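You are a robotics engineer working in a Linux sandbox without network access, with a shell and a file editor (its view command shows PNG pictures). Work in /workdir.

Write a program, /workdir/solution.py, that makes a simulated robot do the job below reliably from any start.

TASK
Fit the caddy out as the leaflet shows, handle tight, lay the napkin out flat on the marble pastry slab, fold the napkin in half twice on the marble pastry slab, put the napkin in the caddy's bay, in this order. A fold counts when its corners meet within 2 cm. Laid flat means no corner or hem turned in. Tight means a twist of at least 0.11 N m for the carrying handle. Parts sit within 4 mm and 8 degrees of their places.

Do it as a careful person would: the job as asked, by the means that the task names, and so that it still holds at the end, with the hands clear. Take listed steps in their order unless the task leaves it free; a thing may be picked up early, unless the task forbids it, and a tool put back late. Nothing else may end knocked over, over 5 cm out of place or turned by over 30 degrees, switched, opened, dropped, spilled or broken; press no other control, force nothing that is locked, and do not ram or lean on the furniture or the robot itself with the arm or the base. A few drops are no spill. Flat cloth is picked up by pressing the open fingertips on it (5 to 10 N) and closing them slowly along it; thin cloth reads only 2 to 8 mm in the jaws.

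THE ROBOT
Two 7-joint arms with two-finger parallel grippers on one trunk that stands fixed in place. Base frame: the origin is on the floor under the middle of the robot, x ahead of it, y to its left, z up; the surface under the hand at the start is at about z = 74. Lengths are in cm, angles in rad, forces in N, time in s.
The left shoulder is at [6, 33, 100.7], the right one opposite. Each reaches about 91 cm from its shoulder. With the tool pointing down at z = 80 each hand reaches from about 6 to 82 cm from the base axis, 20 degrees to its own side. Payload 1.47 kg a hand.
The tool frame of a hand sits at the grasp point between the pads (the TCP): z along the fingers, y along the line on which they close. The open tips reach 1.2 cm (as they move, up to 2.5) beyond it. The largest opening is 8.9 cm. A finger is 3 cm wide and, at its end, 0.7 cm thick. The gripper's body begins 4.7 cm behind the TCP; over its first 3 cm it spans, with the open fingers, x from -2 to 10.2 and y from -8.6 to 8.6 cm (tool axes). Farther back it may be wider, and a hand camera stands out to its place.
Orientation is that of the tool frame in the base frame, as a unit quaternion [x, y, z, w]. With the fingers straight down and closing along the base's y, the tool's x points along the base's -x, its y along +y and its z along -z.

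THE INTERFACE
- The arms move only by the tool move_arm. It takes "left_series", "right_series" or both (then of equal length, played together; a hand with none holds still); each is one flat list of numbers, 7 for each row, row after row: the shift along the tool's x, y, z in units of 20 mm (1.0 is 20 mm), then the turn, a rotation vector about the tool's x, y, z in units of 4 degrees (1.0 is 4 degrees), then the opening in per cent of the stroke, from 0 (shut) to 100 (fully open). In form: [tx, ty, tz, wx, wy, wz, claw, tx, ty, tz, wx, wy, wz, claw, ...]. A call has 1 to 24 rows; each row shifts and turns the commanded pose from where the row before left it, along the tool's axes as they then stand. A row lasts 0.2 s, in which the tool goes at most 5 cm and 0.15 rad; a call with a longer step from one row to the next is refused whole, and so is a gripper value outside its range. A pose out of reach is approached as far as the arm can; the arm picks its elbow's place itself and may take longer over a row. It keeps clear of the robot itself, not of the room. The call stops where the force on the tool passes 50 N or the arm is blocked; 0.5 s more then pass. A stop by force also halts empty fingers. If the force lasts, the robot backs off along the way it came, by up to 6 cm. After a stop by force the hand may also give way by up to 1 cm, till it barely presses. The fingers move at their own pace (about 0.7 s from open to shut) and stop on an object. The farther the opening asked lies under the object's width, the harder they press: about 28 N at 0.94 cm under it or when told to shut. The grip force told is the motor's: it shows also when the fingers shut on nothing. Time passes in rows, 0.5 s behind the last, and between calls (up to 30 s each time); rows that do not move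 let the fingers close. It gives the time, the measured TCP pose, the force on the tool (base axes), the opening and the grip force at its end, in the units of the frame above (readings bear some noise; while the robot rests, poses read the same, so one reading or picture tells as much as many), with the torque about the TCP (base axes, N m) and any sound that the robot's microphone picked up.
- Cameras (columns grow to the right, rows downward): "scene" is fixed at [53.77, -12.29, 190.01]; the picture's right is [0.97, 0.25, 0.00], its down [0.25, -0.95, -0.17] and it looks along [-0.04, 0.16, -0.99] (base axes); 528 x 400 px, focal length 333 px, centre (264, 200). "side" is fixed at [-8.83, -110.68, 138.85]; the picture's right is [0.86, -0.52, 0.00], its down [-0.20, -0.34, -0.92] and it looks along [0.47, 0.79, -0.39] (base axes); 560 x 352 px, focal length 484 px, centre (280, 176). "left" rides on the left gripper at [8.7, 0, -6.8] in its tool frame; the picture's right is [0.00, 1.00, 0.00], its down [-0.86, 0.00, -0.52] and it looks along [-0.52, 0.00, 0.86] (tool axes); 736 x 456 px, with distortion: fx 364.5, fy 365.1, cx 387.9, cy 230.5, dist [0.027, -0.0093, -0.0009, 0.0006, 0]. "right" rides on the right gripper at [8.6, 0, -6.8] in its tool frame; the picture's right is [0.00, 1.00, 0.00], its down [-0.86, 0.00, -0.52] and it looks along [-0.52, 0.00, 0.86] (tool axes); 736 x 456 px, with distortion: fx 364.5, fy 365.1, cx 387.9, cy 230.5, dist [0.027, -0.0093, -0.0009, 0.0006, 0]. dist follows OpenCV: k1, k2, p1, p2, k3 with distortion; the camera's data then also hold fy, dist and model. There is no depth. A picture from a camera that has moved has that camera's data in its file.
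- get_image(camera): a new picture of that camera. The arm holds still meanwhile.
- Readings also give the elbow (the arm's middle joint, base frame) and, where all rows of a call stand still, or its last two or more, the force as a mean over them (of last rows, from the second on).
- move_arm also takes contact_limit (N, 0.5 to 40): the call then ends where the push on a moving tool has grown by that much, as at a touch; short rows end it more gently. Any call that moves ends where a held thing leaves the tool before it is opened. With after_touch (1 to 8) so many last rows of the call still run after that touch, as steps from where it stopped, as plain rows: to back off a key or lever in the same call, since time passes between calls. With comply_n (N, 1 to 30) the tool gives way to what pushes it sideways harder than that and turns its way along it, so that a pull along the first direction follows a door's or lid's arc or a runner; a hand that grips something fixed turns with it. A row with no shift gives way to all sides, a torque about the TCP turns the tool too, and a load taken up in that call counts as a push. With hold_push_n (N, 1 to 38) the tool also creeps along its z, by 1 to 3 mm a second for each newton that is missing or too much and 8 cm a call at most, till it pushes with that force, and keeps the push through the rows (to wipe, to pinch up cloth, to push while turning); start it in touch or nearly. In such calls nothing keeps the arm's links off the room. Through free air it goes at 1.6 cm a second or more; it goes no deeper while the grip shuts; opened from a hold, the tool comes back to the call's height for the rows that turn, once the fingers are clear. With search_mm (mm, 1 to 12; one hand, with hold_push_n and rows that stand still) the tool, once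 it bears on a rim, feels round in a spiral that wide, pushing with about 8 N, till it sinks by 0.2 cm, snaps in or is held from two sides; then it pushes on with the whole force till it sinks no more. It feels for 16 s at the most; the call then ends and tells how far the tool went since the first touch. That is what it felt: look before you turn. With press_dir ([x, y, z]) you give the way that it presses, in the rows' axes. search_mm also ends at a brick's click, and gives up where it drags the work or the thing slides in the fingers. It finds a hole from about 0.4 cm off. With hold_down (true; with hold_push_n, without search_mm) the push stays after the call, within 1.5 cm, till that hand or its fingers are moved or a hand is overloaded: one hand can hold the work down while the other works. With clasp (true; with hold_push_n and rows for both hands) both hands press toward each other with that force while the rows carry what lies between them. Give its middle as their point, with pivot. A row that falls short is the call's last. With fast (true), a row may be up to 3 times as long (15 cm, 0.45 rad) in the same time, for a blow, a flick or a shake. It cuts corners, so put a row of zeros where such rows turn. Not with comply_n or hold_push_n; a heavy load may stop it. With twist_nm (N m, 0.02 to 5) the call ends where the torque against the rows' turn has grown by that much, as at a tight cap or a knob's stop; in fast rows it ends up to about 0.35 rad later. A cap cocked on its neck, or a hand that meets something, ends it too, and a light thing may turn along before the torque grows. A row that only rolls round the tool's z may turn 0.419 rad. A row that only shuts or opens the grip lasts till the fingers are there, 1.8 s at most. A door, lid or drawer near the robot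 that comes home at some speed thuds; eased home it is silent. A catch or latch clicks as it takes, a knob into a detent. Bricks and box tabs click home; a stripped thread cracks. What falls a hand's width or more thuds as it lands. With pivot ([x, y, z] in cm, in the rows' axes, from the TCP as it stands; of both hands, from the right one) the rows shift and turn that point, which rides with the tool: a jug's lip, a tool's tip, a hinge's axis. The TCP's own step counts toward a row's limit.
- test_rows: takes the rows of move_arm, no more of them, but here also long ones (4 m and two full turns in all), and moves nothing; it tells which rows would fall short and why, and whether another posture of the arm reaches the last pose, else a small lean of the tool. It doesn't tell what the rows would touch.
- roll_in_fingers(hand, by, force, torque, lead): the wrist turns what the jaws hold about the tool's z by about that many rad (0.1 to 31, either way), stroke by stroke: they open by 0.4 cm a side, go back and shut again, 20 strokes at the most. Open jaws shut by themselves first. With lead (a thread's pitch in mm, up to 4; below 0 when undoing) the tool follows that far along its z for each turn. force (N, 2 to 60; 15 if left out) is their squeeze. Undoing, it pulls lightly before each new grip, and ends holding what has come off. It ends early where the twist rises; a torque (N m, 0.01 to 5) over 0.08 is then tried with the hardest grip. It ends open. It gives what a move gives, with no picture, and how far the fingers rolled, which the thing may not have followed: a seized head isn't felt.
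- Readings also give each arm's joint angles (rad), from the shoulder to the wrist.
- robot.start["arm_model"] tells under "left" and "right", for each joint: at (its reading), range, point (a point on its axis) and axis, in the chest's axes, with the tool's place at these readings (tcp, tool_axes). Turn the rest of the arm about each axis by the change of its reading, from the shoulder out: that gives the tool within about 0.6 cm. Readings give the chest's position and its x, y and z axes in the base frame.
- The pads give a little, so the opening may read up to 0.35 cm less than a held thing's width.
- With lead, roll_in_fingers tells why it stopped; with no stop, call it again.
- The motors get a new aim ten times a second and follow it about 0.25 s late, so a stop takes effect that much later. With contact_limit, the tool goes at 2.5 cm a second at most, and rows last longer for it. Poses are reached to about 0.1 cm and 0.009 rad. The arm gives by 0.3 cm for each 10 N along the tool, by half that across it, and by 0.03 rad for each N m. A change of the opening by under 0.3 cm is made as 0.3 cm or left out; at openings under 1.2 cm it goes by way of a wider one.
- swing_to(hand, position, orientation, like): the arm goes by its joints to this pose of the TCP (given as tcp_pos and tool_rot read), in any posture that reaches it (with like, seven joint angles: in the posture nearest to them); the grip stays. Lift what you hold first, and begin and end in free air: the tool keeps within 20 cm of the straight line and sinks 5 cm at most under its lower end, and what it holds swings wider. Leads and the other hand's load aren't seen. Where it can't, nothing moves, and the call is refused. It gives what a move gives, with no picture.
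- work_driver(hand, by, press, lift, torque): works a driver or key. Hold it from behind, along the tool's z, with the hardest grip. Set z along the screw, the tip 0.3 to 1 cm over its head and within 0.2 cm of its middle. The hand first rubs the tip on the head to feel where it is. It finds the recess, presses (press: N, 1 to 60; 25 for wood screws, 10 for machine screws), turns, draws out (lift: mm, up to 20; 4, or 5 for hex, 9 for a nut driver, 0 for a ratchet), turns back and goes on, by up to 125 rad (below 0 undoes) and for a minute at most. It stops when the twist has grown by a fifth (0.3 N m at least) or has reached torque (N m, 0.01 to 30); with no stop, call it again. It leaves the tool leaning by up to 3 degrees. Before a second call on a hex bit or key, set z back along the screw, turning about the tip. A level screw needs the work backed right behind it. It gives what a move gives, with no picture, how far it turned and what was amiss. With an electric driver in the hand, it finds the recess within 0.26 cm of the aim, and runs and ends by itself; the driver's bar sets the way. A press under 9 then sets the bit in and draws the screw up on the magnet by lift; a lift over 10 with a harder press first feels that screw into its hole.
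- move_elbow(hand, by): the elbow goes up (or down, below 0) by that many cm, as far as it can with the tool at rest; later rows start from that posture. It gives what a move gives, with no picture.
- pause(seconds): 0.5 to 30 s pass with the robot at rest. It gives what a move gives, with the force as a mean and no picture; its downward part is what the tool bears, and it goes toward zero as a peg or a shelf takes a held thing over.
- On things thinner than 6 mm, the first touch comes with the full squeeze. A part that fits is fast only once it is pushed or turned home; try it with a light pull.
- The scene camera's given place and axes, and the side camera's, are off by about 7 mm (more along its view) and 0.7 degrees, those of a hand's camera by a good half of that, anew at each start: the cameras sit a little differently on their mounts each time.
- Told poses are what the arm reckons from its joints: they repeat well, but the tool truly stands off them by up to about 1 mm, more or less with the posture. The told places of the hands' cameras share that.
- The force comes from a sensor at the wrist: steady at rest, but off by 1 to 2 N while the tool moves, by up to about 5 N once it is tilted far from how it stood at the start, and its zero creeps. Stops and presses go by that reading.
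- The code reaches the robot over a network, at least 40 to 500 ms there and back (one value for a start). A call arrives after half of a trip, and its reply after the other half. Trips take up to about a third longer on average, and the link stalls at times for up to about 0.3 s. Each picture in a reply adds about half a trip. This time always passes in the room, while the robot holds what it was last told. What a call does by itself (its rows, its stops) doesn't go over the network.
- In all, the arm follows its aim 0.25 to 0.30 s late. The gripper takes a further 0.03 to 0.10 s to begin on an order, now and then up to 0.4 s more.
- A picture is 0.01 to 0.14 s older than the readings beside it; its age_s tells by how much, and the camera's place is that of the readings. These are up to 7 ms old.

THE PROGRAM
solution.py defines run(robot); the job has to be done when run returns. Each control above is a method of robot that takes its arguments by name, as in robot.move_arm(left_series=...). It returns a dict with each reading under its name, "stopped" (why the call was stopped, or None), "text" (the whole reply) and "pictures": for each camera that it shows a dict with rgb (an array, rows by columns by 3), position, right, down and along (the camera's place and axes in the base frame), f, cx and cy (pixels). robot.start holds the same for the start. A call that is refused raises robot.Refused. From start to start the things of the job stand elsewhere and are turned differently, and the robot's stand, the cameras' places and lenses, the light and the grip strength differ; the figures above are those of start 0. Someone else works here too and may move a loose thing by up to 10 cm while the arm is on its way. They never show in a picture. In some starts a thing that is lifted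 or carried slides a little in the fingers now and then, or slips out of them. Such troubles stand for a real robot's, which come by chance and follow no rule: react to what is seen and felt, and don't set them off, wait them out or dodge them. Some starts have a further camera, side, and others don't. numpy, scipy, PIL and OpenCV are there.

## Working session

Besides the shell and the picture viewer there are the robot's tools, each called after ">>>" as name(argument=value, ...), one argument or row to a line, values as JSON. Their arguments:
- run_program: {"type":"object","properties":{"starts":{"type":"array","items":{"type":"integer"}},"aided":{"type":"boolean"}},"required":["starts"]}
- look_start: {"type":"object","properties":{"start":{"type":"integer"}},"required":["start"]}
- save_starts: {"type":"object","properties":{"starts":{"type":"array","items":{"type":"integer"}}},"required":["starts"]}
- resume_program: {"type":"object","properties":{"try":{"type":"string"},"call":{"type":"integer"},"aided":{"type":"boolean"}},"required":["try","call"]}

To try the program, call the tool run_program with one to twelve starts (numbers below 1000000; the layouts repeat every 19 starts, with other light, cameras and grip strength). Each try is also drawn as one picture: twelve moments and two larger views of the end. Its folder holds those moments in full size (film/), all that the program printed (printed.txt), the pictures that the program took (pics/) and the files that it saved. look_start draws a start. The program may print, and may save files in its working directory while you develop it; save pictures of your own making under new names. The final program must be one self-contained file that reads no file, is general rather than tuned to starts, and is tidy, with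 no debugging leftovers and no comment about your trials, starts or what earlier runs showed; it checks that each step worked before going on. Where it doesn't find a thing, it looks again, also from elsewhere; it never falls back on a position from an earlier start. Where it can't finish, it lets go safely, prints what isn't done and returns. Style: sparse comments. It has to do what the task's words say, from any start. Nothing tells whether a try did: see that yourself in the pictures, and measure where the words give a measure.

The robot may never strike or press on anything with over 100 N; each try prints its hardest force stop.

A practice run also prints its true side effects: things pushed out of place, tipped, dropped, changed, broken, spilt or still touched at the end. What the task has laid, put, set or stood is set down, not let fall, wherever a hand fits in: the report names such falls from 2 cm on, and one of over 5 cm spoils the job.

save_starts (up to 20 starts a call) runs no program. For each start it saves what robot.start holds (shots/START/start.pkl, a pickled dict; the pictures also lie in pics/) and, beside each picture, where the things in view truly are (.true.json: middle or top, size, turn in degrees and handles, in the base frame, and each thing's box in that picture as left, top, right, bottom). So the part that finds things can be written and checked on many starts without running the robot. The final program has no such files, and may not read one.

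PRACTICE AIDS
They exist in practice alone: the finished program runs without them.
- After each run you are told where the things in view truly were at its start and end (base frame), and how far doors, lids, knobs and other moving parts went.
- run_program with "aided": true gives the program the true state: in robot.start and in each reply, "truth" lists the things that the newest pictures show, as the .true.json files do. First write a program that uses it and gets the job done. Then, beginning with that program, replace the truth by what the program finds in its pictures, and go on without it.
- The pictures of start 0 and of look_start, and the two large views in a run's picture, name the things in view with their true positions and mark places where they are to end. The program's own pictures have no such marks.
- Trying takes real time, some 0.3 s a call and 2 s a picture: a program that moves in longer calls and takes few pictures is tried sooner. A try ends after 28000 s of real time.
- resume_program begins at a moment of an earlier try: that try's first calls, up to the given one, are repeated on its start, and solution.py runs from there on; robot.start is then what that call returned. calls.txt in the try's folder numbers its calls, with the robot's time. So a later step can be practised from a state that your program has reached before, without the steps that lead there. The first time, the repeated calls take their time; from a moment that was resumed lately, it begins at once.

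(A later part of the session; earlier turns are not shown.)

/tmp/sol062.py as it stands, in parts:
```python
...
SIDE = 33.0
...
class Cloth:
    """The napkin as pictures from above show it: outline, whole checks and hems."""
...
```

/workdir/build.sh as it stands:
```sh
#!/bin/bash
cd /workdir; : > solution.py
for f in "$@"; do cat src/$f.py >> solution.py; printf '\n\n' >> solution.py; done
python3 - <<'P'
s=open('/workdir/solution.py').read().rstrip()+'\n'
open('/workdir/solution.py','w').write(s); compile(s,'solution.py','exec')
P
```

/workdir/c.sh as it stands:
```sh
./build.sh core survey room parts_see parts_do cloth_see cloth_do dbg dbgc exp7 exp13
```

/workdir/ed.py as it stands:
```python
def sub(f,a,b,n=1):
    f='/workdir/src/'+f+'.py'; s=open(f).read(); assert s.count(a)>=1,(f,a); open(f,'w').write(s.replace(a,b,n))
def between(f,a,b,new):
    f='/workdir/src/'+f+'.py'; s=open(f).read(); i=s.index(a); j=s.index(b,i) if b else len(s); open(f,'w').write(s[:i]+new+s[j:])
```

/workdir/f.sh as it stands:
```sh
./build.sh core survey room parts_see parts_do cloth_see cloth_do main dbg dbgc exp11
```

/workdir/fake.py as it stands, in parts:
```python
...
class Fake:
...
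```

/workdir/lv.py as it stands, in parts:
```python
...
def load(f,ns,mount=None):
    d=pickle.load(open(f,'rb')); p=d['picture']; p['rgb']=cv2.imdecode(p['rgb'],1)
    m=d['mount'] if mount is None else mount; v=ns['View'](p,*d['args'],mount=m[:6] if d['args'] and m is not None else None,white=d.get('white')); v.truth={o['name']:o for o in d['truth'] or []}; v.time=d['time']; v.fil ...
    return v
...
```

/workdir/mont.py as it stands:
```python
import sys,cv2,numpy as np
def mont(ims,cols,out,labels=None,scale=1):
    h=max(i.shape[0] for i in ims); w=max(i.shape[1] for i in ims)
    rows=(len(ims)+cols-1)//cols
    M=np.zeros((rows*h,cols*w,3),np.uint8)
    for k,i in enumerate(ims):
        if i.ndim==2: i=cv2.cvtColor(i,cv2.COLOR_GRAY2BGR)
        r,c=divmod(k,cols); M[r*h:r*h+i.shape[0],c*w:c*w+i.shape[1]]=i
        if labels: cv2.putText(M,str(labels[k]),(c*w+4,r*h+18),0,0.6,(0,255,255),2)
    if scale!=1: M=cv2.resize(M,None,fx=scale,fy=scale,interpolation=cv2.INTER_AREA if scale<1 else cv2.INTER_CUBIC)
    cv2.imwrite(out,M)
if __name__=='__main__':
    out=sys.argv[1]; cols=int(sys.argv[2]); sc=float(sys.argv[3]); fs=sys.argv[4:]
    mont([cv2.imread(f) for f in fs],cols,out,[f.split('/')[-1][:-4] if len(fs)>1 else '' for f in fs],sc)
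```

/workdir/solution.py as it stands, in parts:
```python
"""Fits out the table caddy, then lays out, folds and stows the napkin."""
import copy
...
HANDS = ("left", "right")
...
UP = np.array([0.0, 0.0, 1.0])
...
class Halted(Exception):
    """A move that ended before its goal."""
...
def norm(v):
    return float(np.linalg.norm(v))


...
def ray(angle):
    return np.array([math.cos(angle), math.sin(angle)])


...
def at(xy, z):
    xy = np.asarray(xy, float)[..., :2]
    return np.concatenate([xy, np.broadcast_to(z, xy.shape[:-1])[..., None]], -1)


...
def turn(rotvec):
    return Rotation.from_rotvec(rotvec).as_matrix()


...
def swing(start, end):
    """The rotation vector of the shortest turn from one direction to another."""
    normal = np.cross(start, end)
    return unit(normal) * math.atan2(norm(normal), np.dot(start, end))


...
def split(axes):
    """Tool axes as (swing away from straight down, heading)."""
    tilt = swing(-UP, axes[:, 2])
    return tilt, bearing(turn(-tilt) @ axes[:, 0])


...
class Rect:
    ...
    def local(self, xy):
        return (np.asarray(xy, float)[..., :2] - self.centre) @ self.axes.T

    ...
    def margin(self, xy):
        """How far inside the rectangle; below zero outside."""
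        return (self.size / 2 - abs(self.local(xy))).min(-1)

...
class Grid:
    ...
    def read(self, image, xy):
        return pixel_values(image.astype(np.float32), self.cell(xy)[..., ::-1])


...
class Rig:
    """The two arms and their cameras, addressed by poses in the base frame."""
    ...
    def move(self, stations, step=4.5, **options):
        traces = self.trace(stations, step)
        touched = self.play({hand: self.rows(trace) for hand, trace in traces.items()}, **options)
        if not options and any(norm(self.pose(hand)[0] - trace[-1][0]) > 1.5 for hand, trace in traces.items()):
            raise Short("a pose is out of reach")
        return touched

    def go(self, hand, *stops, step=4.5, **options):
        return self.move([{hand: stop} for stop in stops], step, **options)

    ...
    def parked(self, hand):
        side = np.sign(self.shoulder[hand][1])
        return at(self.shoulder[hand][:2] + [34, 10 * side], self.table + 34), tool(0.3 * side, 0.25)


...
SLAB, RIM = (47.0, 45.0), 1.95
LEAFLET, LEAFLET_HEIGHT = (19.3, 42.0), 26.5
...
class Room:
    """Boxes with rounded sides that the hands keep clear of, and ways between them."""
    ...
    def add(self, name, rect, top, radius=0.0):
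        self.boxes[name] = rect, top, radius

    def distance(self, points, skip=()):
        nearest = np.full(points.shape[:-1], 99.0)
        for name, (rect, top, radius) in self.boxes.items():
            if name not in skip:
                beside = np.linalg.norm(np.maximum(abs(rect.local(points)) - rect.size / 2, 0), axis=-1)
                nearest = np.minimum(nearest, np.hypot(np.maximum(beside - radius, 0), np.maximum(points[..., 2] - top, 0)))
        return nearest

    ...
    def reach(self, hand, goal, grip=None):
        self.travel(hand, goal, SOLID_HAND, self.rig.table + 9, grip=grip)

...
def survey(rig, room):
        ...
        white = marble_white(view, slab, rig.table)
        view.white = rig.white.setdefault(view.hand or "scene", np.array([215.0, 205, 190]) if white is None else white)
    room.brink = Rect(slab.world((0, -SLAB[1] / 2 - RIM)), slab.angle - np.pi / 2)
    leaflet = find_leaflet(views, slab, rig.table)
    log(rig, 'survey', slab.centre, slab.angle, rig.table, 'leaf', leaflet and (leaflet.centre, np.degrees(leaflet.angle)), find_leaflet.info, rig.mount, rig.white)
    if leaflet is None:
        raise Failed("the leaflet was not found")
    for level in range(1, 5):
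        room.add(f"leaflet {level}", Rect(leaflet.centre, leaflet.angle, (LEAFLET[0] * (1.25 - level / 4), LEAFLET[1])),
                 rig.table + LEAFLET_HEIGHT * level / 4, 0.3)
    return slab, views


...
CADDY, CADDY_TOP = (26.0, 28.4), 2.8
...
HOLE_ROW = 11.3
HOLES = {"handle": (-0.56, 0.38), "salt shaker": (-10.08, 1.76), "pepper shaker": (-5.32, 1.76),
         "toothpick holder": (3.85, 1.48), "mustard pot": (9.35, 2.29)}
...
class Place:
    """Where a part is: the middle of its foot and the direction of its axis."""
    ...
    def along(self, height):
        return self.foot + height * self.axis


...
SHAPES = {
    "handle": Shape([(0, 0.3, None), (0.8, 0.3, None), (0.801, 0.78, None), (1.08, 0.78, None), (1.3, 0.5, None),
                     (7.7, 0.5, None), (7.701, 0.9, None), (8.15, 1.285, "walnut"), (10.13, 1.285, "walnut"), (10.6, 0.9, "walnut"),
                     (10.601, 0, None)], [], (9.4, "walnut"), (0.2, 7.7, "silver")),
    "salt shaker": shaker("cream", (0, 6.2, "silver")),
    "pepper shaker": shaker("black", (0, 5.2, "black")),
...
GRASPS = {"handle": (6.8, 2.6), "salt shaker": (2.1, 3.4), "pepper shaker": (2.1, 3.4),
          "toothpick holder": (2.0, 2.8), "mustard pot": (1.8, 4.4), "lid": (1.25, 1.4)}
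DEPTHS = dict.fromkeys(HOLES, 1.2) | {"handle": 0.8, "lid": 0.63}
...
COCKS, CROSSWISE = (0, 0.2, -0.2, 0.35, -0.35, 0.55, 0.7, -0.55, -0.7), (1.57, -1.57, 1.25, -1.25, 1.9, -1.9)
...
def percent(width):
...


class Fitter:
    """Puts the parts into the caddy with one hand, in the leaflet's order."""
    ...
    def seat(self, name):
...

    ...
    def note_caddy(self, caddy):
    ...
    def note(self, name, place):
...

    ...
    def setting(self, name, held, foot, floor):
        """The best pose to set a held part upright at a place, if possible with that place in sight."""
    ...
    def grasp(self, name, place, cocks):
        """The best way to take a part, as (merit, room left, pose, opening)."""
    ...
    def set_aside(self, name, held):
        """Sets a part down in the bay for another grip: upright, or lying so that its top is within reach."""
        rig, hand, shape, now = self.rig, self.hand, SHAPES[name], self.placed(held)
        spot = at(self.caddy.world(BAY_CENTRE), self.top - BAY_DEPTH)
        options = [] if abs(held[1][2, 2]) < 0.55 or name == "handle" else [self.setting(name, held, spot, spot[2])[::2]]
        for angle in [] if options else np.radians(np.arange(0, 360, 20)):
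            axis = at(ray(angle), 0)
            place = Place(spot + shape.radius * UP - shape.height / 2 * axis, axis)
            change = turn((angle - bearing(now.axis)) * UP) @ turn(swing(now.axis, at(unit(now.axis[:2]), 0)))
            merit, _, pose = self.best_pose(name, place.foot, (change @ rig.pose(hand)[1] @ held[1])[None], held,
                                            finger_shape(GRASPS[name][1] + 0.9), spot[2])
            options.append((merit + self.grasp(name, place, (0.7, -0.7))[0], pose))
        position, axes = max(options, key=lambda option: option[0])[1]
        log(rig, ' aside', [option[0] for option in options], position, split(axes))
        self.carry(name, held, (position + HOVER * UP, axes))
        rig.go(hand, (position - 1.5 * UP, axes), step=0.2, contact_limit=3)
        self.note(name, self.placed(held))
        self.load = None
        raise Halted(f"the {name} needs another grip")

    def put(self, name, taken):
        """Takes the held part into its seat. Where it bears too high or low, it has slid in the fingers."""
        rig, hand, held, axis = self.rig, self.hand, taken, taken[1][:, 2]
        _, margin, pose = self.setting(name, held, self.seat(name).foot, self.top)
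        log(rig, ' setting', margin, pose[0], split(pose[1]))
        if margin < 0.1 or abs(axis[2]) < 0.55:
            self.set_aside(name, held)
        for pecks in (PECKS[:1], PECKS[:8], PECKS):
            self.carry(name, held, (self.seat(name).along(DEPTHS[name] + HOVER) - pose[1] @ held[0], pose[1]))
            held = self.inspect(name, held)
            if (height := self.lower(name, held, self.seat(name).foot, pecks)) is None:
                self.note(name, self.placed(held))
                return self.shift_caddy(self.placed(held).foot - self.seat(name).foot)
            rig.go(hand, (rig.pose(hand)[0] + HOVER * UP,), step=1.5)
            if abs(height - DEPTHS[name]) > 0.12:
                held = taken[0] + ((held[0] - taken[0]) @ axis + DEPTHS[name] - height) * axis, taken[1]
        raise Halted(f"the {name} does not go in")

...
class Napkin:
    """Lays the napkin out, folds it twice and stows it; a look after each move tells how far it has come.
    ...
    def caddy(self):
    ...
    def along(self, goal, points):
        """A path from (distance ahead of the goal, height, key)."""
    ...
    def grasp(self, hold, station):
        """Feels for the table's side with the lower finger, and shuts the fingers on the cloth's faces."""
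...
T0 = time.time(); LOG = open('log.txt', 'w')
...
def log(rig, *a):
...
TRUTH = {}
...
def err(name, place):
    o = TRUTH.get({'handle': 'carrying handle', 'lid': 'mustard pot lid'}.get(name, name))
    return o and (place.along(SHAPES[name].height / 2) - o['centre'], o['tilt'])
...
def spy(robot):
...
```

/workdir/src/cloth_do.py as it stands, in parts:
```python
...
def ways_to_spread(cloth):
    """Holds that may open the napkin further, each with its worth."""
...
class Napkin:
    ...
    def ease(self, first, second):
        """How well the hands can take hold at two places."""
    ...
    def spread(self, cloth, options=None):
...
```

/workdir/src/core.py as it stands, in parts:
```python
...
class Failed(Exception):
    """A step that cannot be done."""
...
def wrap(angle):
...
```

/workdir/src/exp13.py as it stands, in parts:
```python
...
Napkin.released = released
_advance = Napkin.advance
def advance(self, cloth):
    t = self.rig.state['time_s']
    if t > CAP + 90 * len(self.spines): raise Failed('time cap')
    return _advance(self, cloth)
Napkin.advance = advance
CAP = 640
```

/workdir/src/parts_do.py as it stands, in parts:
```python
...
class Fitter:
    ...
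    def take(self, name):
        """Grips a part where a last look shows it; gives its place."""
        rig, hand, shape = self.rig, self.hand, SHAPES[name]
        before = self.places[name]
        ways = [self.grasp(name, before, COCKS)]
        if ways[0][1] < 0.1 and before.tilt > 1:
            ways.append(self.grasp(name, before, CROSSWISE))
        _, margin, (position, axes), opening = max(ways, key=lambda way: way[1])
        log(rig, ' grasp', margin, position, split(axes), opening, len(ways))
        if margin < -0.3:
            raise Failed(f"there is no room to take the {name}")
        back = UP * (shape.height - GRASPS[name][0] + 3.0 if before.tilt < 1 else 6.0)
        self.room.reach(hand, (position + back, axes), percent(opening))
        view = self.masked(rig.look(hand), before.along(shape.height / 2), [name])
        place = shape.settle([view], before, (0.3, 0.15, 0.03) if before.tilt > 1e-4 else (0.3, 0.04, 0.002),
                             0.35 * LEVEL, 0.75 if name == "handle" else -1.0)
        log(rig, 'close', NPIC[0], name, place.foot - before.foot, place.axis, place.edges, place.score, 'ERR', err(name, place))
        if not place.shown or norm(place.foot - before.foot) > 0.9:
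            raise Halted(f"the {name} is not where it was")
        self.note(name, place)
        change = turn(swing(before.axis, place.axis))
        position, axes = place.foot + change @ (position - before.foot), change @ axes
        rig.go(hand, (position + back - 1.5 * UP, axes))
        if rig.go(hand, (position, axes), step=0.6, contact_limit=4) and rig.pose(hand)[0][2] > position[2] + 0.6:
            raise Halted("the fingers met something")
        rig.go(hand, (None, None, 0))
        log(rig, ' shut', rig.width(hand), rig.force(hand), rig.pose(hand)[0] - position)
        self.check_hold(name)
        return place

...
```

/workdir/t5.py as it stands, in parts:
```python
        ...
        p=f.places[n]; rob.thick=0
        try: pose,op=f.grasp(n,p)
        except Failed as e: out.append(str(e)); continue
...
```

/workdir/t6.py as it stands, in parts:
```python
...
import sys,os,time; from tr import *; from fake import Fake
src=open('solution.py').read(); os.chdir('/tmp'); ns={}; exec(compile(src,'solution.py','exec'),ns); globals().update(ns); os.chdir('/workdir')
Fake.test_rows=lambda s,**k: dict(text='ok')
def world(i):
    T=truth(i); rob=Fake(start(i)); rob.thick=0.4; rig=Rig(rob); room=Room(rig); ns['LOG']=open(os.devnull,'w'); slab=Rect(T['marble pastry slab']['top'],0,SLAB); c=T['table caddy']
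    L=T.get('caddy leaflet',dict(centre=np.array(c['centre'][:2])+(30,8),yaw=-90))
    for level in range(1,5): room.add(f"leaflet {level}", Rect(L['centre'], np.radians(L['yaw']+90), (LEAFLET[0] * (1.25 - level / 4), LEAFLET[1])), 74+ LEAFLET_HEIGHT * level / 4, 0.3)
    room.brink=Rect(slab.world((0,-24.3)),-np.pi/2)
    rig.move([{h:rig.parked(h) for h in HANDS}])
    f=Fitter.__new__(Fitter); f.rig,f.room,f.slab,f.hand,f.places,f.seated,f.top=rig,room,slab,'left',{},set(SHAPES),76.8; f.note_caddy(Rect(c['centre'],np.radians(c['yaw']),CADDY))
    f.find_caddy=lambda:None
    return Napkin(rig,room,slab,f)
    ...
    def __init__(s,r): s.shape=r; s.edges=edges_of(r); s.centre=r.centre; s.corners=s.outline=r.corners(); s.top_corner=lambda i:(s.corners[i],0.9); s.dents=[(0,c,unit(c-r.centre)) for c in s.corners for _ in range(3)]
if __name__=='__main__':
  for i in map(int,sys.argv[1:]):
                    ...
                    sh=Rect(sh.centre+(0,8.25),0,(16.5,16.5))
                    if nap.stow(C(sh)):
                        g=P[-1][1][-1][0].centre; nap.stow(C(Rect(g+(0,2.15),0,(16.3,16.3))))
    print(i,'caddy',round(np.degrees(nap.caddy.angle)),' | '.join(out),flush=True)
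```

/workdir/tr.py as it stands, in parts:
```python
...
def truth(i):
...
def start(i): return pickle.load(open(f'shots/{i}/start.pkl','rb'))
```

```bash
cd /workdir; cat > e64.py <<'EOF'
from ed import *
P='parts_do'
sub(P,'''        options = [] if abs(held[1][2, 2]) < 0.55 or name == "handle" else [self.setting(name, held, spot, spot[2])[::2]]
        for angle in [] if options else np.radians(np.arange(0, 360, 20)):
''','''        lying = now.tilt > 1 and (abs(held[1][2, 2]) < 0.55 or name == "handle")
        options = [] if lying else [self.setting(name, held, spot, spot[2])[::2]]
        for angle in np.radians(np.arange(0, 360 * lying, 20)):
''')
sub(P,'''                held = taken[0] + ((held[0] - taken[0]) @ axis + DEPTHS[name] - height) * axis, taken[1]
''','''                held = taken[0] - max((taken[0] - held[0]) @ axis + height - DEPTHS[name], 0) * axis, taken[1]
''')
EOF
python3 e64.py; ./c.sh; cat > t7.py <<'EOF'
"""fallen parts: crosswise grasp, set aside, cocked grasp"""
import sys,os,time; from tr import *; from fake import Fake
src=open('solution.py').read(); os.chdir('/tmp'); ns={}; exec(compile(src,'solution.py','exec'),ns); globals().update(ns); os.chdir('/workdir')
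TN={'handle':'carrying handle','lid':'mustard pot lid'}
def world(i,upto):
    T=truth(i); rob=Fake(start(i)); rig=Rig(rob); room=Room(rig); ns['LOG']=open(os.devnull,'w'); slab=Rect(T['marble pastry slab']['top'],0,SLAB)
    L=T.get('caddy leaflet')
    if L:
        for level in range(1,5): room.add(f"leaflet {level}", Rect(L['centre'], np.radians(L['yaw']+90), (LEAFLET[0] * (1.25 - level / 4), LEAFLET[1])), 74+ LEAFLET_HEIGHT * level / 4, 0.3)
    rig.move([{h:rig.parked(h) for h in HANDS}])
    f=Fitter.__new__(Fitter); f.rig,f.room,f.slab,f.hand,f.places,f.seated,f.top=rig,room,slab,'left',{},set(),76.8; c=T['table caddy']; f.note_caddy(Rect(c['centre'],np.radians(c['yaw']),CADDY))
    names=list(SHAPES)
    for n,sh in SHAPES.items():
        if names.index(n)<names.index(upto): f.seated.add(n); f.note(n,f.seat(n)); continue
        o=T.get(TN.get(n,n))
        if o is None or n==upto: continue
        t=np.radians(o['tilt']); ax=np.array([0,np.sin(t),np.cos(t)]); f.note(n,Place(np.array(o['centre'])-ax*sh.height/2,ax))
    return f,rob
def trial(i,n,p,verbose=True):
    f,rob=world(i,n); rig=f.rig
    if callable(p): p=p(f)
    if p is None: return
    f.note(n,p); t0=time.time(); out=[]
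    a=f.grasp(n,p,COCKS); b=f.grasp(n,p,CROSSWISE)
    out.append('cocked %.1f cross %.1f lean %.2f'%(a[1],b[1],norm(split(b[2][1])[0])))
    if a[1]<0.1 and b[1]>-0.3:
        pose,op=b[2:]; rob.thick=0; f.room.reach('left',(pose[0]+6*UP,pose[1]),grip=percent(op)); rob.thick=GRASPS[n][1]; rig.go('left',(*pose,0))
        try: f.put(n,f.held(p))
        except Halted as e: pass
        q=f.places[n]; q=Place(q.foot+1.5*UP,q.axis); f.note(n,q); c=f.grasp(n,q,COCKS)
        held=(c[2][1].T@(q.foot-c[2][0]), c[2][1].T@turn(swing(UP,q.axis)))
        out.append('aside %s %s lean %.2f -> cocked %.1f set %.1f'%(q.foot.round(1),q.axis.round(2),norm(split(rig.pose('left')[1])[0]),c[1],f.setting(n,held,f.seat(n).foot,f.top)[1]))
    print(i,n,f.caddy.local(p.along(SHAPES[n].height/2)).round(1),*out,'cpu%.1f'%(time.time()-t0),flush=True)
if __name__=='__main__':
    trial(3,'handle',Place([56.15,39.18,75.72],[.89,-.46,-.05]))
    trial(0,'pepper shaker',Place([57.01,6.93,78.41],[-.9,.44,0]))
    trial(15,'handle',Place([42.83,7.79,76.92],[.68,-.73,0]))
    g=np.random.default_rng(0)
    for k in range(40):
        n=list(SHAPES)[k%5]
        def p(f):
            for _ in range(50):
                loc=g.uniform((-20,-12),(20,24)); ax=at(ray(g.uniform(0,7)),0); m=f.caddy.world(loc); sh=SHAPES[n]
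                pts=at(m+np.outer(np.linspace(-.5,.5,5)*sh.height,ax[:2]),0); mar=f.caddy.margin(pts)
                z=74+(1.6 if mar.min()>0 else 0)+sh.radius
                if (mar.min()>0 or mar.max()<0) and f.room.distance(at(pts,z)).min()>sh.radius: return Place(at(m,z)-ax*sh.height/2,ax)
        trial(k%19,n,p)
EOF
python3 t7.py
```

```text
3 handle [-19.7 -27.1] cocked -13.9 cross 1.2 lean 0.05 aside [39.  10.3 76.9] [ 1. -0. -0.] lean 0.00 -> cocked 0.6 set 5.8 cpu0.6
0 pepper shaker [-3.2  9.5] cocked -0.6 cross -0.5 lean 0.70 cpu0.1
15 handle [-5.1  7.5] cocked -11.6 cross 0.3 lean 0.35 aside [61.7  9.7 76.9] [-1.  0.  0.] lean 0.35 -> cocked 0.4 set 1.9 cpu0.7
0 handle [ 5.5 -2.3] cocked 0.4 cross 1.1 lean 0.00 cpu0.1
1 salt shaker [-19.3  17.3] cocked 0.9 cross 1.4 lean 0.00 cpu0.1
2 pepper shaker [-13.   19.1] cocked -1.8 cross 1.4 lean 0.00 aside [38.9 18.5 77.3] [-0.94 -0.34  0.  ] lean 0.00 -> cocked 0.8 set 1.1 cpu0.8
3 toothpick holder [-15.   12.1] cocked -1.1 cross -0.4 lean 0.48 cpu0.1
4 mustard pot [4.6 1.8] cocked 0.3 cross 1.2 lean 0.17 cpu0.1
5 handle [3.8 0.2] cocked 0.4 cross 1.1 lean 0.00 cpu0.1
6 salt shaker [-16.6  18. ] cocked -3.7 cross 0.4 lean 0.17 aside [36.1 23.6 77.3] [ 0.17 -0.98  0.  ] lean 0.17 -> cocked 0.8 set 1.1 cpu0.7
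7 pepper shaker [-6.6 -6.6] cocked 0.7 cross 1.4 lean 0.00 cpu0.1
8 toothpick holder [-3.8 -4.9] cocked 0.7 cross 1.2 lean 0.00 cpu0.1
9 mustard pot [ 3.2 -1.2] cocked 1.4 cross 1.8 lean 0.00 cpu0.1
10 handle [-12.   21.9] cocked -4.2 cross 0.7 lean 0.17 aside [49.9 -1.  76.9] [-0.77  0.64  0.  ] lean 0.17 -> cocked 0.4 set 6.1 cpu0.6
11 salt shaker [-15.8  10.6] cocked -11.8 cross -0.2 lean 0.52 aside [48.8 10.3 77.3] [-1.  0.  0.] lean 0.52 -> cocked 0.8 set 1.1 cpu0.6
12 pepper shaker [18.   4.6] cocked 0.2 cross 1.4 lean 0.00 cpu0.1
13 toothpick holder [17.3 -7.9] cocked 0.4 cross 1.2 lean 0.00 cpu0.1
14 mustard pot [17.1 22.8] cocked -0.1 cross 1.4 lean 0.33 aside [41.3 16.4 77.8] [-1.  0. -0.] lean 0.33 -> cocked 1.5 set 0.8 cpu0.7
15 handle [14.5 23.3] cocked 0.6 cross 1.1 lean 0.00 cpu0.1
16 salt shaker [-18.4  14.4] cocked 1.1 cross 1.4 lean 0.00 cpu0.1
17 pepper shaker [-17.4  18.3] cocked -1.8 cross 1.4 lean 0.00 aside [34.7 25.8 77.3] [ 0.5  -0.87  0.  ] lean 0.00 -> cocked 0.8 set 0.8 cpu0.7
18 toothpick holder [-6.2  3.5] cocked -0.8 cross 1.0 lean 0.00 aside [44.1 20.7 77. ] [ 0.5  -0.87  0.  ] lean 0.00 -> cocked 0.5 set 0.9 cpu0.6
0 mustard pot [ 2.5 -2.7] cocked 1.6 cross 1.8 lean 0.00 cpu0.1
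1 handle [-3.7 20.8] cocked -0.4 cross 1.1 lean 0.00 aside [45.5 14.8 76.9] [ 0.5  -0.87  0.  ] lean 0.00 -> cocked 0.8 set 6.2 cpu0.7
2 salt shaker [ 6.1 -2.1] cocked 0.7 cross 1.4 lean 0.00 cpu0.1
3 pepper shaker [-0.4 23.2] cocked -61.5 cross 1.4 lean 0.00 aside [41.  10.3 77.3] [1. 0. 0.] lean 0.00 -> cocked 0.8 set 1.1 cpu0.8
4 toothpick holder [-7.6 -2.3] cocked 0.9 cross 1.2 lean 0.00 cpu0.1
5 mustard pot [19.8 -0.6] cocked 1.2 cross 1.8 lean 0.00 cpu0.1
6 handle [15.2 17.2] cocked -0.8 cross -0.4 lean 0.70 cpu0.1
7 salt shaker [ 3.1 -5. ] cocked 0.8 cross 1.4 lean 0.00 cpu0.1
8 pepper shaker [ 0.9 -8.8] cocked 1.0 cross 1.4 lean 0.00 cpu0.1
9 toothpick holder [19.1  9.2] cocked 0.5 cross 0.6 lean 0.17 cpu0.1
10 mustard pot [-17.1   6. ] cocked -0.5 cross 0.3 lean 0.35 aside [45.5  4.5 77.8] [ 0.17 -0.98  0.  ] lean 0.35 -> cocked 1.8 set 0.8 cpu0.6
11 handle [10.6 21. ] cocked -0.3 cross 0.7 lean 0.17 aside [42.8 14.9 76.9] [ 0.5  -0.87  0.  ] lean 0.17 -> cocked 0.8 set 3.6 cpu0.6
12 salt shaker [-17.1  -9.5] cocked -1.1 cross 0.3 lean 0.17 aside [36.1 25.3 77.3] [ 0.5  -0.87  0.  ] lean 0.17 -> cocked 0.8 set 1.1 cpu0.7
13 pepper shaker [ 6.9 -0.6] cocked 1.0 cross 1.4 lean 0.00 cpu0.1
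14 toothpick holder [-16.3   8.8] cocked -1.4 cross -0.3 lean 0.17 cpu0.1
15 mustard pot [-12.7  22.7] cocked 0.7 cross 1.8 lean 0.00 cpu0.1
16 handle [-7.1 16.7] cocked -0.3 cross -0.2 lean 0.17 aside [36.7  3.7 76.9] [0.17 0.98 0.  ] lean 0.17 -> cocked 0.6 set 6.2 cpu0.7
17 salt shaker [-5.5  3. ] cocked 0.8 cross 1.4 lean 0.00 cpu0.1
18 pepper shaker [ 9.8 18.7] cocked 0.7 cross 0.9 lean 0.00 cpu0.1
0 toothpick holder [ 8.2 17.6] cocked -0.3 cross 0.3 lean 0.35 aside [47.8 17.5 77. ] [0.5  0.87 0.  ] lean 0.35 -> cocked 0.5 set 0.9 cpu0.6
1 mustard pot [19.   6.1] cocked 1.2 cross 1.8 lean 0.00 cpu0.1
```

```bash
cd /workdir; sed -i 's/pose,op=f.grasp(n,p)/pose,op=f.grasp(n,p,COCKS)[2:]/' t5.py; sed -i 's/if nap.stow(C(sh)):/nap.worst=i%2\n                    for _ in range(1+i%2):\n                      if nap.stow(C(sh)):/; s/^                        g=P\[-1\]\[1\]\[-1\]\[0\].centre; nap.stow(C(Rect(g+(0,2.15),0,(16.3,16.3))))/                        g=P[-1][1][-1][0].centre; nap.stow(C(Rect(g+(0,2.15),0,(16.3,16.3)))); g=P[-1][1][-1][0].centre; sh=Rect(g+(0,6.5),0,(16.3,16.3)); out.append(str((sh.centre-slab.centre).round(1)))/' t6.py; (python3 t6.py 0 1 3 5 7 9 11 > /tmp/o1 2>&1 & python3 t6.py 13 15 17 2 4 > /tmp/o2 2>&1; wait); cat /tmp/o1 /tmp/o2
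```

```text
0 caddy -173 chord rl -139>-180 m5.0 l0.12/0.23/0.12 2s | hem lr 5>-180 m3.5 l0.03/0.23/0.00 2s | srl | [-1.5  0.5] | half rl -180>-180 m5.4 l0.02/0.00/0.00 0s | srl | [-2. -2.] | slide r 0>0 m7.0 l0.01/0.01/0.01 0s | fold r -90>90 m3.6 l1.20/0.08/0.60 0s | slide r 0>0 m7.0 l0.01/0.01/0.01 0s | stow r -90>-173 m3.5 l1.20/0.56/0.50 0s | [-6.4 45.5]
1 caddy 100 chord rl -139>-180 m3.6 l0.12/0.23/0.12 2s | hem lr 5>-180 m3.0 l0.03/0.23/0.00 1s | srl | [-2.5 -1.5] | half rl -180>-180 m4.6 l0.02/0.04/0.00 0s | srl | [-2. -2.] | hem rl -180>-180 m3.4 l0.01/0.23/0.00 0s | srl | slide r 0>0 m7.0 l0.01/0.01/0.01 0s | fold r -90>90 m3.6 l1.20/0.08/0.60 0s | slide r 0>0 m7.0 l0.01/0.01/0.01 0s | stow r -90>-90 m6.8 l1.20/0.00/0.49 0s | [ -2.  -11.6] | slide r 0>0 m7.0 l0.01/0.01/0.01 0s | stow r -90>-90 m6.7 l1.20/0.00/0.49 0s | [  2.  -10.8]
3 caddy -173 chord rl -139>-165 m6.0 l0.12/0.38/0.10 2s | hem rl -174>-180 m3.5 l0.02/0.33/0.00 2s | srl | [-3.5  2.5] | half rl -180>-180 m3.3 l0.02/0.12/0.00 0s | srl | [-6.  0.] | hem rl -180>-180 m5.9 l0.01/0.33/0.00 0s | srl | slide r 0>0 m7.0 l0.01/0.01/0.01 0s | fold r -90>90 m3.6 l1.20/0.08/0.60 0s | slide r 0>0 m7.0 l0.01/0.01/0.01 0s | stow r -90>-90 m6.9 l1.20/0.00/0.47 0s | [ -6.  -11.6] | slide r 0>0 m7.0 l0.01/0.01/0.01 0s | stow r -90>-90 m6.9 l1.20/0.00/0.48 0s | [ -2.  -10.8]
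5 caddy -91 chord rl -139>-180 m4.1 l0.12/0.33/0.12 3s | hem rl -174>-180 m6.9 l0.02/0.33/0.00 2s | srl | [-3.5  0.5] | half rl -180>-180 m3.6 l0.02/0.04/0.00 0s | srl | [-6.  0.] | hem rl -180>-180 m7.0 l0.01/0.33/0.00 0s | srl | slide r 0>0 m7.0 l0.01/0.01/0.01 0s | fold r -90>90 m3.6 l1.20/0.08/0.60 0s | slide r 0>0 m7.0 l0.01/0.01/0.01 0s | stow r -90>-90 m6.7 l1.20/0.00/0.50 0s | [ -6.  -11.6] | slide r 0>0 m7.0 l0.01/0.01/0.01 0s | stow r -90>-90 m6.7 l1.20/0.00/0.50 0s | [ -2.  -10.8]
7 caddy -84 chord rl -139>-180 m5.3 l0.12/0.23/0.12 3s | hem lr 5>-180 m5.5 l0.03/0.23/0.00 2s | srl | [-1.5  0.5] | half rl -180>-180 m6.9 l0.02/0.04/0.00 0s | srl | [-2.  0.] | hem rl -180>-180 m7.0 l0.01/0.23/0.00 0s | srl | slide r 0>0 m7.0 l0.01/0.01/0.01 0s | fold r -90>90 m3.6 l1.20/0.08/0.60 0s | slide r 0>0 m7.0 l0.01/0.01/0.01 0s | stow r -90>-90 m6.8 l1.20/0.00/0.49 0s | [ -2.  -11.6] | slide r 0>0 m7.0 l0.01/0.01/0.01 0s | stow r -90>-90 m6.7 l1.20/0.00/0.49 0s | [  2.  -10.8]
9 caddy 0 chord rl -139>-165 m6.0 l0.12/0.19/0.10 1s | hem rl -174>-90 m2.0 l0.02/0.17/0.23 0s | NONE | sr | sr | [-3.5 -2.5] | half rl -180>-180 m2.7 l0.02/0.12/0.00 0s | srl | [-2. -2.] | hem rl -180>-90 m6.6 l0.01/0.21/0.29 0s | NONE | sr | sr | slide r 0>0 m7.0 l0.01/0.01/0.01 0s | fold r -90>90 m3.6 l1.20/0.08/0.60 0s | slide r 0>0 m7.0 l0.01/0.01/0.01 0s | stow r -90>-90 m6.8 l1.20/0.00/0.48 0s | [ -2.  -11.6] | slide r 0>0 m7.0 l0.01/0.01/0.01 0s | stow r -90>-90 m6.8 l1.20/0.00/0.49 0s | [  2.  -10.8]
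11 caddy -94 chord rl -139>-180 m6.0 l0.12/0.33/0.12 3s | hem rl -174>-180 m6.9 l0.02/0.33/0.00 2s | srl | [-3.5  2.5] | half rl -180>-180 m6.9 l0.02/0.12/0.00 0s | srl | [-6.  0.] | hem rl -180>-180 m7.0 l0.01/0.33/0.00 0s | srl | slide r 0>0 m7.0 l0.01/0.01/0.01 0s | fold r -90>90 m3.6 l1.20/0.08/0.60 0s | slide r 0>0 m7.0 l0.01/0.01/0.01 0s | stow r -90>-90 m6.9 l1.20/0.00/0.47 0s | [ -6.  -11.6] | slide r 0>0 m7.0 l0.01/0.01/0.01 0s | stow r -90>-90 m6.9 l1.20/0.00/0.48 0s | [ -2.  -10.8]
13 caddy -92 chord rl -139>-180 m3.9 l0.12/0.14/0.12 2s | hem lr 5>-180 m3.1 l0.03/0.14/0.00 2s | srl | [0.5 0.5] | half rl -180>-180 m6.9 l0.02/0.00/0.00 0s | srl | [2. 0.] | hem rl -180>-180 m5.7 l0.01/0.14/0.00 0s | srl | slide r 0>0 m7.0 l0.01/0.01/0.01 0s | fold r -90>90 m3.6 l1.20/0.08/0.60 0s | slide r 0>0 m7.0 l0.01/0.01/0.01 0s | stow r -90>-90 m6.7 l1.20/0.00/0.50 0s | [  2.  -11.6] | slide r 0>0 m7.0 l0.01/0.01/0.01 0s | stow r -90>-90 m6.7 l1.20/0.00/0.50 0s | [  6.  -10.8]
15 caddy 94 chord rl -139>-180 m6.0 l0.12/0.33/0.12 2s | hem rl -174>-180 m2.6 l0.02/0.33/0.00 1s | srl | [-3.5  0.5] | half rl -180>-180 m3.8 l0.02/0.10/0.00 0s | srl | [-10.  -2.] | hem rl -180>-180 m6.2 l0.01/0.33/0.00 0s | srl | slide r 0>0 m7.0 l0.01/0.01/0.01 0s | fold r -90>90 m3.6 l1.20/0.08/0.60 0s | slide r 0>0 m7.0 l0.01/0.01/0.01 0s | stow r -90>-90 m6.8 l1.20/0.00/0.49 0s | [-10.  -11.6] | slide r 0>0 m7.0 l0.01/0.01/0.01 0s | stow r -90>-90 m6.7 l1.20/0.00/0.49 0s | [ -6.  -10.8]
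17 caddy -87 chord rl -139>-180 m6.0 l0.12/0.14/0.10 2s | hem lr 5>-180 m4.3 l0.12/0.14/0.00 2s | srl | [0.5 0.5] | half rl -180>-180 m6.9 l0.02/0.00/0.00 0s | srl | [2. 0.] | hem rl -180>-180 m7.0 l0.01/0.14/0.00 0s | srl | slide r 0>0 m7.0 l0.01/0.01/0.01 0s | fold r -90>90 m3.6 l1.20/0.08/0.60 0s | slide r 0>0 m7.0 l0.01/0.01/0.01 0s | stow r -90>-90 m6.7 l1.20/0.00/0.50 0s | [  2.  -11.6] | slide r 0>0 m7.0 l0.01/0.01/0.01 0s | stow r -90>-90 m6.7 l1.20/0.00/0.50 0s | [  6.  -10.8]
2 caddy -87 chord rl -139>-180 m6.0 l0.12/0.23/0.00 2s | hem rl -84>-180 m2.6 l0.12/0.14/0.00 1s | srl | [-0.5 -1.5] | half rl -180>-180 m3.0 l0.02/0.14/0.00 0s | srl | [-2.  0.] | slide r 0>0 m7.0 l0.01/0.01/0.01 0s | fold r -90>90 m3.6 l1.20/0.08/0.60 0s | slide r 0>0 m7.0 l0.01/0.01/0.01 0s | stow r -90>93 m5.0 l1.20/0.00/0.26 0s | [-9.1 49.6]
4 caddy 1 chord rl -139>-180 m6.0 l0.12/0.33/0.12 2s | hem rl -174>-180 m3.4 l0.02/0.33/0.00 2s | srl | [-3.5  2.5] | half rl -180>-180 m3.2 l0.02/0.12/0.00 0s | srl | [-6. -2.] | slide r 0>0 m7.0 l0.01/0.01/0.01 0s | fold r -90>90 m3.6 l1.20/0.08/0.60 0s | slide r 0>0 m7.0 l0.01/0.01/0.01 0s | stow r -90>0 m4.9 l1.20/0.00/0.29 0s | [ 3.1 39.8]
```

```bash
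cd /workdir; python3 - <<'EOF'
from ed import *
sub('parts_do','        if margin < -0.3:\n            raise Failed(f"there is no room','        if margin < -0.7:\n            raise Failed(f"there is no room')
EOF
./c.sh; cat lv.py; cat c13.py; grep -h "survey\|\] caddy" runs/062_start72/log.txt | cut -c1-300
```

```text
import os,sys,pickle,glob,cv2,numpy as np
sys.path.insert(0,'/workdir/src')
from mont import mont
def load(f,ns,mount=None):
    d=pickle.load(open(f,'rb')); p=d['picture']; p['rgb']=cv2.imdecode(p['rgb'],1)
    m=d['mount'] if mount is None else mount; v=ns['View'](p,*d['args'],mount=m[:6] if d['args'] and m is not None else None,white=d.get('white')); v.truth={o['name']:o for o in d['truth'] or []}; v.time=d['time']; v.file=f; v.table=d['table']
    return v
def lib(*names):
    ns={}
    for n in names: exec(compile(open(f'/workdir/src/{n}.py').read(),n,'exec'),ns)
    return ns
def top(im): return np.ascontiguousarray(im[::-1,::-1,::-1] if im.ndim==3 else im[::-1,::-1])
def draw_cloth(c,v=None,crop=26,tips=True):
    im=c.rgb.copy(); im[~c.seen]//=2; g=c.grid
    P=lambda xy:tuple(int(round(t)) for t in g.cell(xy)[::-1])
    for p in c.outline: im[P(p)[1],P(p)[0]]=(255,255,0)
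    for ce,a in c.checks: cv2.circle(im,P(ce),3,(255,255,255),-1)
    for h in c.hems: cv2.line(im,P(h.ends[0]),P(h.ends[1]),(255,0,255),2); cv2.circle(im,P(h.ends[0]),5,(0,0,255),[1,2,-1][int(2*h.corner[0])]); cv2.circle(im,P(h.ends[1]),5,(0,0,255),[1,2,-1][int(2*h.corner[1])])
    if v is not None and 'napkin' in v.truth:
        for q in v.truth['napkin']['own_corners']: cv2.circle(im,P(q),3,(255,0,0),-1)
    x,y=P(c.centre); n=int(crop/g.step); im=cv2.copyMakeBorder(im,n,n,n,n,0)[y:y+2*n,x:x+2*n]
    im=top(im)
    if tips:
        for sc,p,o in c.tips()[:3]:
            q=P(p); q=(n-(q[0]-x),n-(q[1]-y)); cv2.putText(im,'%.1f'%sc,q,0,0.5,(255,0,0),2); cv2.circle(im,q,2,(255,0,0),-1)
    return im
# raw crops: c13.py RUN COLS start:k ...
from lv import *
ns=lib('core'); globals().update(ns)
run=sys.argv[1]; N=int(sys.argv[2]); ims=[];lab=[]; W=1800//N; H=float(os.environ.get('CROP',21))
for a in sys.argv[3:]:
    s,ks=a.split(':')
    for k in ks.split(','):
        v=load(glob.glob(f'runs/{run}_start{s}/view_{int(k):03d}_*.pkl')[0],ns); n=v.truth['napkin']; q=np.array(n['own_corners'])
        g=Grid(n['centre'],H,2*H/W,74.2); im=np.ascontiguousarray(v.sample(v.rgb,g.points))
        im=top(im)
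        for i,p in enumerate(q):
            c=g.cell(p); c=(int(im.shape[1]-1-c[1]),int(im.shape[0]-1-c[0])); cv2.circle(im,c,2,(0,0,255),-1); cv2.putText(im,'%d:%.1f'%(i,p[2]-74),(c[0]-18,c[1]-6),0,0.45,(255,0,0),1)
        ims.append(im[:W,:W]); lab.append(f"{s}#{k} {n['lies_open']} top{n['top_z']-74:.1f}")
mont(ims,N,'/tmp/a.png',lab)
[43/63] survey [59.58, -24.35] 0.0 74.04 leaf [[83.68, 23.35], -5.98] 0.550000011920929 {'left': [0.16, 0.13, 0.57, 0.0, 0.0, 0.01], 'right': [-0.28, -0.06, 0.32, -0.0, -0.01, -0.01]} {'left': [214.33999633789062, 218.72000122070312, 219.0399932861328], 'right': [193.57000732421875, 188.089996337890
[43/63] caddy [0.9, 0.98] [[53.54, 9.44], 93.62] {'centre': [53.6, 9.5, 75.9], 'yaw': 94.0, 'tilt': 0, 'foot_top_z': [75.0, 76.8]}
```

```bash
cd /workdir; cat > t8.py <<'EOF'
"""spread decisions on stored pictures: t8.py RUN start:k,k"""
import sys; A=sys.argv[1:]; sys.argv=sys.argv[:1]
from t6 import *; from lv import load
import glob
for a in A[1:]:
    s,ks=a.split(':')
    for k in ks.split(','):
        nap=world(int(s)%19); v=load(glob.glob(f'runs/{A[0]}_start{s}/view_{int(k):03d}_*.pkl')[0],ns)
        c=Cloth([v],v.truth['napkin']['centre'],74.2,nap.slab); out=[]
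        def lp(self,plan,options,t):
            if not plan: out.append('NONE'); return
            hold,path,st=plan
            out.append('%s%+d %s w%.0f spin %d to %s %.0fs'%(hold.kind,hold.sense,''.join(h[0] for h in st[0]),[w for w,h in options if h is hold][0],np.degrees(wrap(path[-1][0].angle-hold.frame.angle)),(path[-1][0].centre-hold.frame.centre).round(),time.process_time()-t))
            if hold.kind=='turn': out.append('ease>%.1f'%max(self.ease(*path[-1][0].world(p)) for p, in hold.needs))
        ns['log_plan']=lp
        o=sorted([x for x in ways_to_spread(c) if x[1].sense>0],key=lambda x:-x[0])[:3]
        nap.spread(c)
        print(s,k,'%.0f%%'%(100*c.area/SIDE**2),(c.centre-nap.slab.centre).round(),[('%s %.0f'%(h.kind,w))+(' e%.1f'%nap.ease(*h.frame.world(h.points)) if h.span else '') for w,h in o],'=>',*out,flush=True)
EOF
(python3 t8.py 062 72:10,11,12,14,15,16,17,18,21,22,23,25,28 66:10,11,16,17,20 > /tmp/o1 2>&1 & python3 t8.py 062 74:10,11,12,13,14,15,18,19,20 73:12,13,14,17,18,20,21,23 71:10,12,14  > /tmp/o2 2>&1; wait); cat /tmp/o1 /tmp/o2
```

```text
72 10 27% [15. -6.] ['chord 10 e-62.4', 'chord 10 e-82.1', 'chord 10 e-82.1'] => turn+1 r w0 spin -90 to [-23.  11.] 7s ease>2.7
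72 11 37% [ 9. -0.] ['part 16 e-6.2', 'part 12 e2.1', 'chord 9 e0.6'] => turn+1 r w0 spin 89 to [-20.   0.] 2s ease>2.9
72 12 53% [-5.  2.] ['part 17 e-0.7', 'part 16 e-0.5', 'chord 13 e-0.1'] => turn+1 r w0 spin 89 to [-4. -3.] 4s ease>3.0
72 14 53% [-5.  2.] ['part 18 e-0.7', 'part 17 e-0.2', 'chord 13 e-0.1'] => turn+1 r w0 spin 89 to [-5. -3.] 4s ease>3.0
72 15 49% [-5.  0.] ['part 13 e1.7', 'chord 9 e0.2', 'chord 7 e-0.9'] => part+1 rl w13 spin -1 to [-1.  0.] 6s
72 16 39% [ 7. -9.] ['part 16 e-3.2', 'part 15 e-2.0', 'chord 10 e-5.2'] => turn+1 r w0 spin 104 to [-19.   9.] 4s ease>3.0
72 17 47% [10.  1.] ['chord 13 e2.8', 'part 12 e-6.2', 'chord 8 e1.5'] => chord+1 rl w13 spin 21 to [-12.  -8.] 3s
72 18 47% [10. -2.] ['part 16 e-1.8', 'part 15 e1.6', 'chord 14 e2.3'] => chord+1 rl w14 spin 23 to [-12.  -5.] 5s
72 21 54% [-7. -6.] ['hem 28 e-0.2', 'chord 11 e-0.4', 'chord 11 e-10.5'] => turn+1 r w0 spin -90 to [-3.  5.] 2s ease>3.0
72 22 49% [-10.   1.] ['part 19 e-0.2', 'part 18 e-0.3', 'chord 11 e-0.7'] => turn+1 r w0 spin -90 to [ 1. -1.] 4s ease>3.0
72 23 55% [12.  4.] ['part 18 e2.6', 'part 17 e2.3', 'part 17 e-37.5'] => part+1 rl w18 spin -5 to [-25.  -8.] 5s
72 25 51% [ 7. -3.] ['part 14 e-45.6', 'chord 10 e-1.9', 'chord 9 e-52.9'] => turn+1 r w0 spin 14 to [-6.  9.] 3s ease>1.4
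72 28 44% [ 8. -8.] ['part 15 e-7.8', 'chord 14 e-45.6', 'chord 11 e-19.4'] => turn+1 r w0 spin -60 to [-18.   8.] 3s ease>3.0
66 10 26% [22. -3.] ['chord 9 e-29.4', 'chord 8 e-44.8', 'chord 8 e-3.1'] => turn+1 r w0 spin 44 to [-30.   6.] 6s ease>3.0
66 11 55% [ 7. -5.] ['part 13 e1.7', 'chord 12 e-4.8', 'chord 10 e-0.1'] => chord+1 rl w10 spin 18 to [-10.  -7.] 4s
66 16 36% [13. -1.] ['chord 11 e1.2', 'chord 8 e0.3', 'chord 8 e0.7'] => chord+1 rl w11 spin -34 to [-22.  -5.] 4s
66 17 32% [  3. -12.] ['chord 5 e-23.8', 'chord 5 e-24.3', 'chord 4 e-20.0'] => turn+1 r w0 spin 104 to [-6. 14.] 3s ease>2.7
66 20 34% [-17.   4.] ['part 10 e-2.3', 'chord 6 e-0.3', 'chord 5 e-0.6'] => turn+1 r w0 spin -92 to [18. -2.] 3s ease>2.0
74 10 28% [17. -9.] ['chord 12 e-23.0', 'chord 10 e-2.4', 'chord 7 e-4.3'] => turn+1 r w0 spin 44 to [-27.  17.] 1s ease>3.0
74 11 34% [-4. -9.] ['chord 12 e0.7', 'chord 11 e-0.3', 'chord 8 e-0.3'] => turn+1 r w0 spin -60 to [-3. 17.] 2s ease>3.0
74 12 33% [-3. -9.] ['chord 9 e-0.3', 'chord 9 e0.8', 'chord 8 e1.0'] => turn+1 r w0 spin 59 to [-4. 17.] 4s ease>3.0
74 13 35% [ -4. -13.] ['part 14 e-0.3', 'chord 14 e0.5', 'chord 12 e0.4'] => turn+1 r w0 spin 29 to [-4. 22.] 3s ease>2.9
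74 14 34% [ -4. -12.] ['part 14 e-0.3', 'chord 14 e0.4', 'chord 13 e0.6'] => turn+1 r w0 spin 29 to [-4. 22.] 3s ease>2.9
74 15 41% [-10.  -1.] ['part 12 e2.6', 'part 11 e-0.7', 'chord 7 e1.1'] => part-1 lr w12 spin 8 to [-13.   3.] 3s
74 18 38% [ 2. 13.] ['part 13 e0.4', 'part 12 e-0.3', 'part 12 e2.0'] => part+1 rl w13 spin 33 to [  2. -20.] 5s
74 19 45% [11. 11.] ['part 11 e1.0', 'chord 7 e1.5', 'chord 5 e-0.5'] => turn+1 r w0 spin 14 to [-16.  -6.] 3s ease>2.6
74 20 61% [9. 1.] ['part 15 e-0.6', 'chord 11 e-0.7', 'chord 9 e0.6'] => turn+1 r w0 spin 104 to [-10.   3.] 3s ease>3.0
73 12 30% [18. -8.] ['chord 12 e-16.4', 'chord 10 e-52.4', 'chord 10 e-42.2'] => turn+1 r w0 spin -30 to [-25.  20.] 2s ease>2.8
73 13 39% [ 4. -4.] ['chord 9 e-0.6', 'chord 9 e0.5', 'chord 8 e0.4'] => chord+1 rl w9 spin -36 to [-16.   2.] 4s
73 14 66% [-11.  -5.] ['chord 13 e0.1', 'chord 11 e2.8', 'chord 10 e1.5'] => chord-1 lr w13 spin -55 to [ -1. -11.] 4s
73 17 64% [-2. -1.] ['chord 15 e-12.3', 'chord 13 e3.0', 'chord 10 e1.7'] => turn+1 r w0 spin 104 to [-3.  5.] 3s ease>2.9
73 18 66% [-9. -4.] ['chord 14 e-23.6', 'chord 13 e3.0', 'chord 10 e2.9'] => chord-1 lr w13 spin 22 to [-14.   4.] 3s
73 20 42% [-13.  -5.] ['chord 11 e1.2', 'chord 11 e2.2', 'chord 11 e-22.7'] => chord-1 lr w11 spin -19 to [-2. -4.] 3s
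73 21 50% [6. 4.] ['chord 13 e1.0', 'chord 10 e-0.2', 'chord 9 e1.2'] => chord+1 rl w13 spin -27 to [-18.  -1.] 3s
73 23 50% [7. 2.] ['chord 12 e1.0', 'chord 9 e2.6', 'chord 4 e2.6'] => chord+1 rl w12 spin -27 to [-19.   0.] 3s
71 10 28% [14. -7.] ['chord 11 e-3.9', 'chord 10 e-7.3', 'chord 9 e-1.9'] => turn+1 r w0 spin 44 to [-22.   8.] 2s ease>2.9
71 12 37% [-15.  -2.] ['chord 13 e-0.2', 'chord 12 e0.4', 'part 11 e2.3'] => chord-1 lr w12 spin -39 to [-4. -9.] 3s
71 14 37% [-10.  -0.] ['chord 8 e2.3', 'chord 7 e2.3', 'chord 7 e0.1'] => chord+1 rl w8 spin 1 to [5. 0.] 3s
```

```bash
cd /workdir; python3 - <<'EOF'
s=open('src/exp13.py').read()
s=s[:s.index('_advance = Napkin.advance')]
s+='''_advance = Napkin.advance
def advance(self, cloth):
    if time.time() - T0 > CAP + 240 * len(self.spines): raise Failed('time cap')
    try: return _advance(self, cloth)
    except (ValueError, IndexError, TypeError, KeyError):
        print(traceback.format_exc(), file=LOG, flush=True); raise Halted('bug')
Napkin.advance = advance
CAP = 4700
MISSET = [None]
_lower = Fitter.lower
def lower(self, name, held, foot, pecks):
    if name != MISSET[0]: return _lower(self, name, held, foot, pecks)
    MISSET[0] = None; rig = self.rig
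    shift = at(ray(1000 * rig.table) * (1.0 if name == 'handle' else 1.4), 0)
    rig.go('left', (rig.pose('left')[0] + shift,)); rig.go('left', (rig.pose('left')[0] - 5 * UP,), step=0.2, contact_limit=3)
    with suppress(Halted): rig.move([{'left': (None, None, 100), 'rows': 4}])
    raise Halted('set beside its hole on purpose')
Fitter.lower = lower
_fit_out = Fitter.fit_out
def fit_out(self):
    try: _fit_out(self)
    except Exception:
        print(traceback.format_exc(), file=LOG, flush=True)
        for name in SHAPES: self.seated.add(name)
    log(self.rig, 'FITTED', self.tight)
Fitter.fit_out = fit_out
_run = run
def run(robot):
    for o in robot.start.get('truth', []): TRUTH[o['name']] = o
    MISSET[0] = (['handle'] * 3 + list(SHAPES)[1:5] + [None] * 3)[int(abs(robot.start['left_tcp_pos'][0]) * 100) % 10]
    print('MISSET', MISSET, file=LOG, flush=True)
    try: spy(robot)
    except Exception: pass
    try: _run(robot)
    except Exception: print(traceback.format_exc(), file=LOG, flush=True); print('CRASH')
    print('real', round(time.time() - T0))
'''
open('src/exp14.py','w').write(s)
EOF
echo './build.sh core survey room parts_see parts_do cloth_see cloth_do main dbg dbgc exp14' > f.sh; ./f.sh; python3 -m pyflakes solution.py 2>/dev/null | head; python3 t5.py 0 18 | cut -c1-400; python3 - <<'EOF'
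import pickle,glob
d=pickle.load(open(glob.glob('/workdir/shots/0/start.pkl')[0],'rb')); m=d['arm_model']
print({h:m[h]['axis'][0] for h in m})
EOF
```

```text
0 han l0 g2.5 o1.8 m6.0 up5 | sal l0 g3.2 o1.8 m1.0 up7 | pep l0 g3.0 o1.8 m1.0 up12 | too l0 g1.3 o1.8 m0.8 up9 | mus l0 g3.2 o1.8 m0.7 up5 | lid l0 g2.7 o1.8 m0.6 up9 cpu1.6
18 han l0 g4.2 o1.8 m6.0 up5 | sal l0 g4.0 o1.8 m1.0 up5 | pep l0 g6.5 o1.8 m0.9 up9 | too l0 g1.9 o1.8 m0.8 up12 | mus l23 g2.3 o1.8 m0.7 up9 | lid l0 g1.9 o1.8 m0.6 up9 cpu1.7
{'left': [0.0, 0.0, -1.0], 'right': [0.0, 0.0, 1.0]}
```

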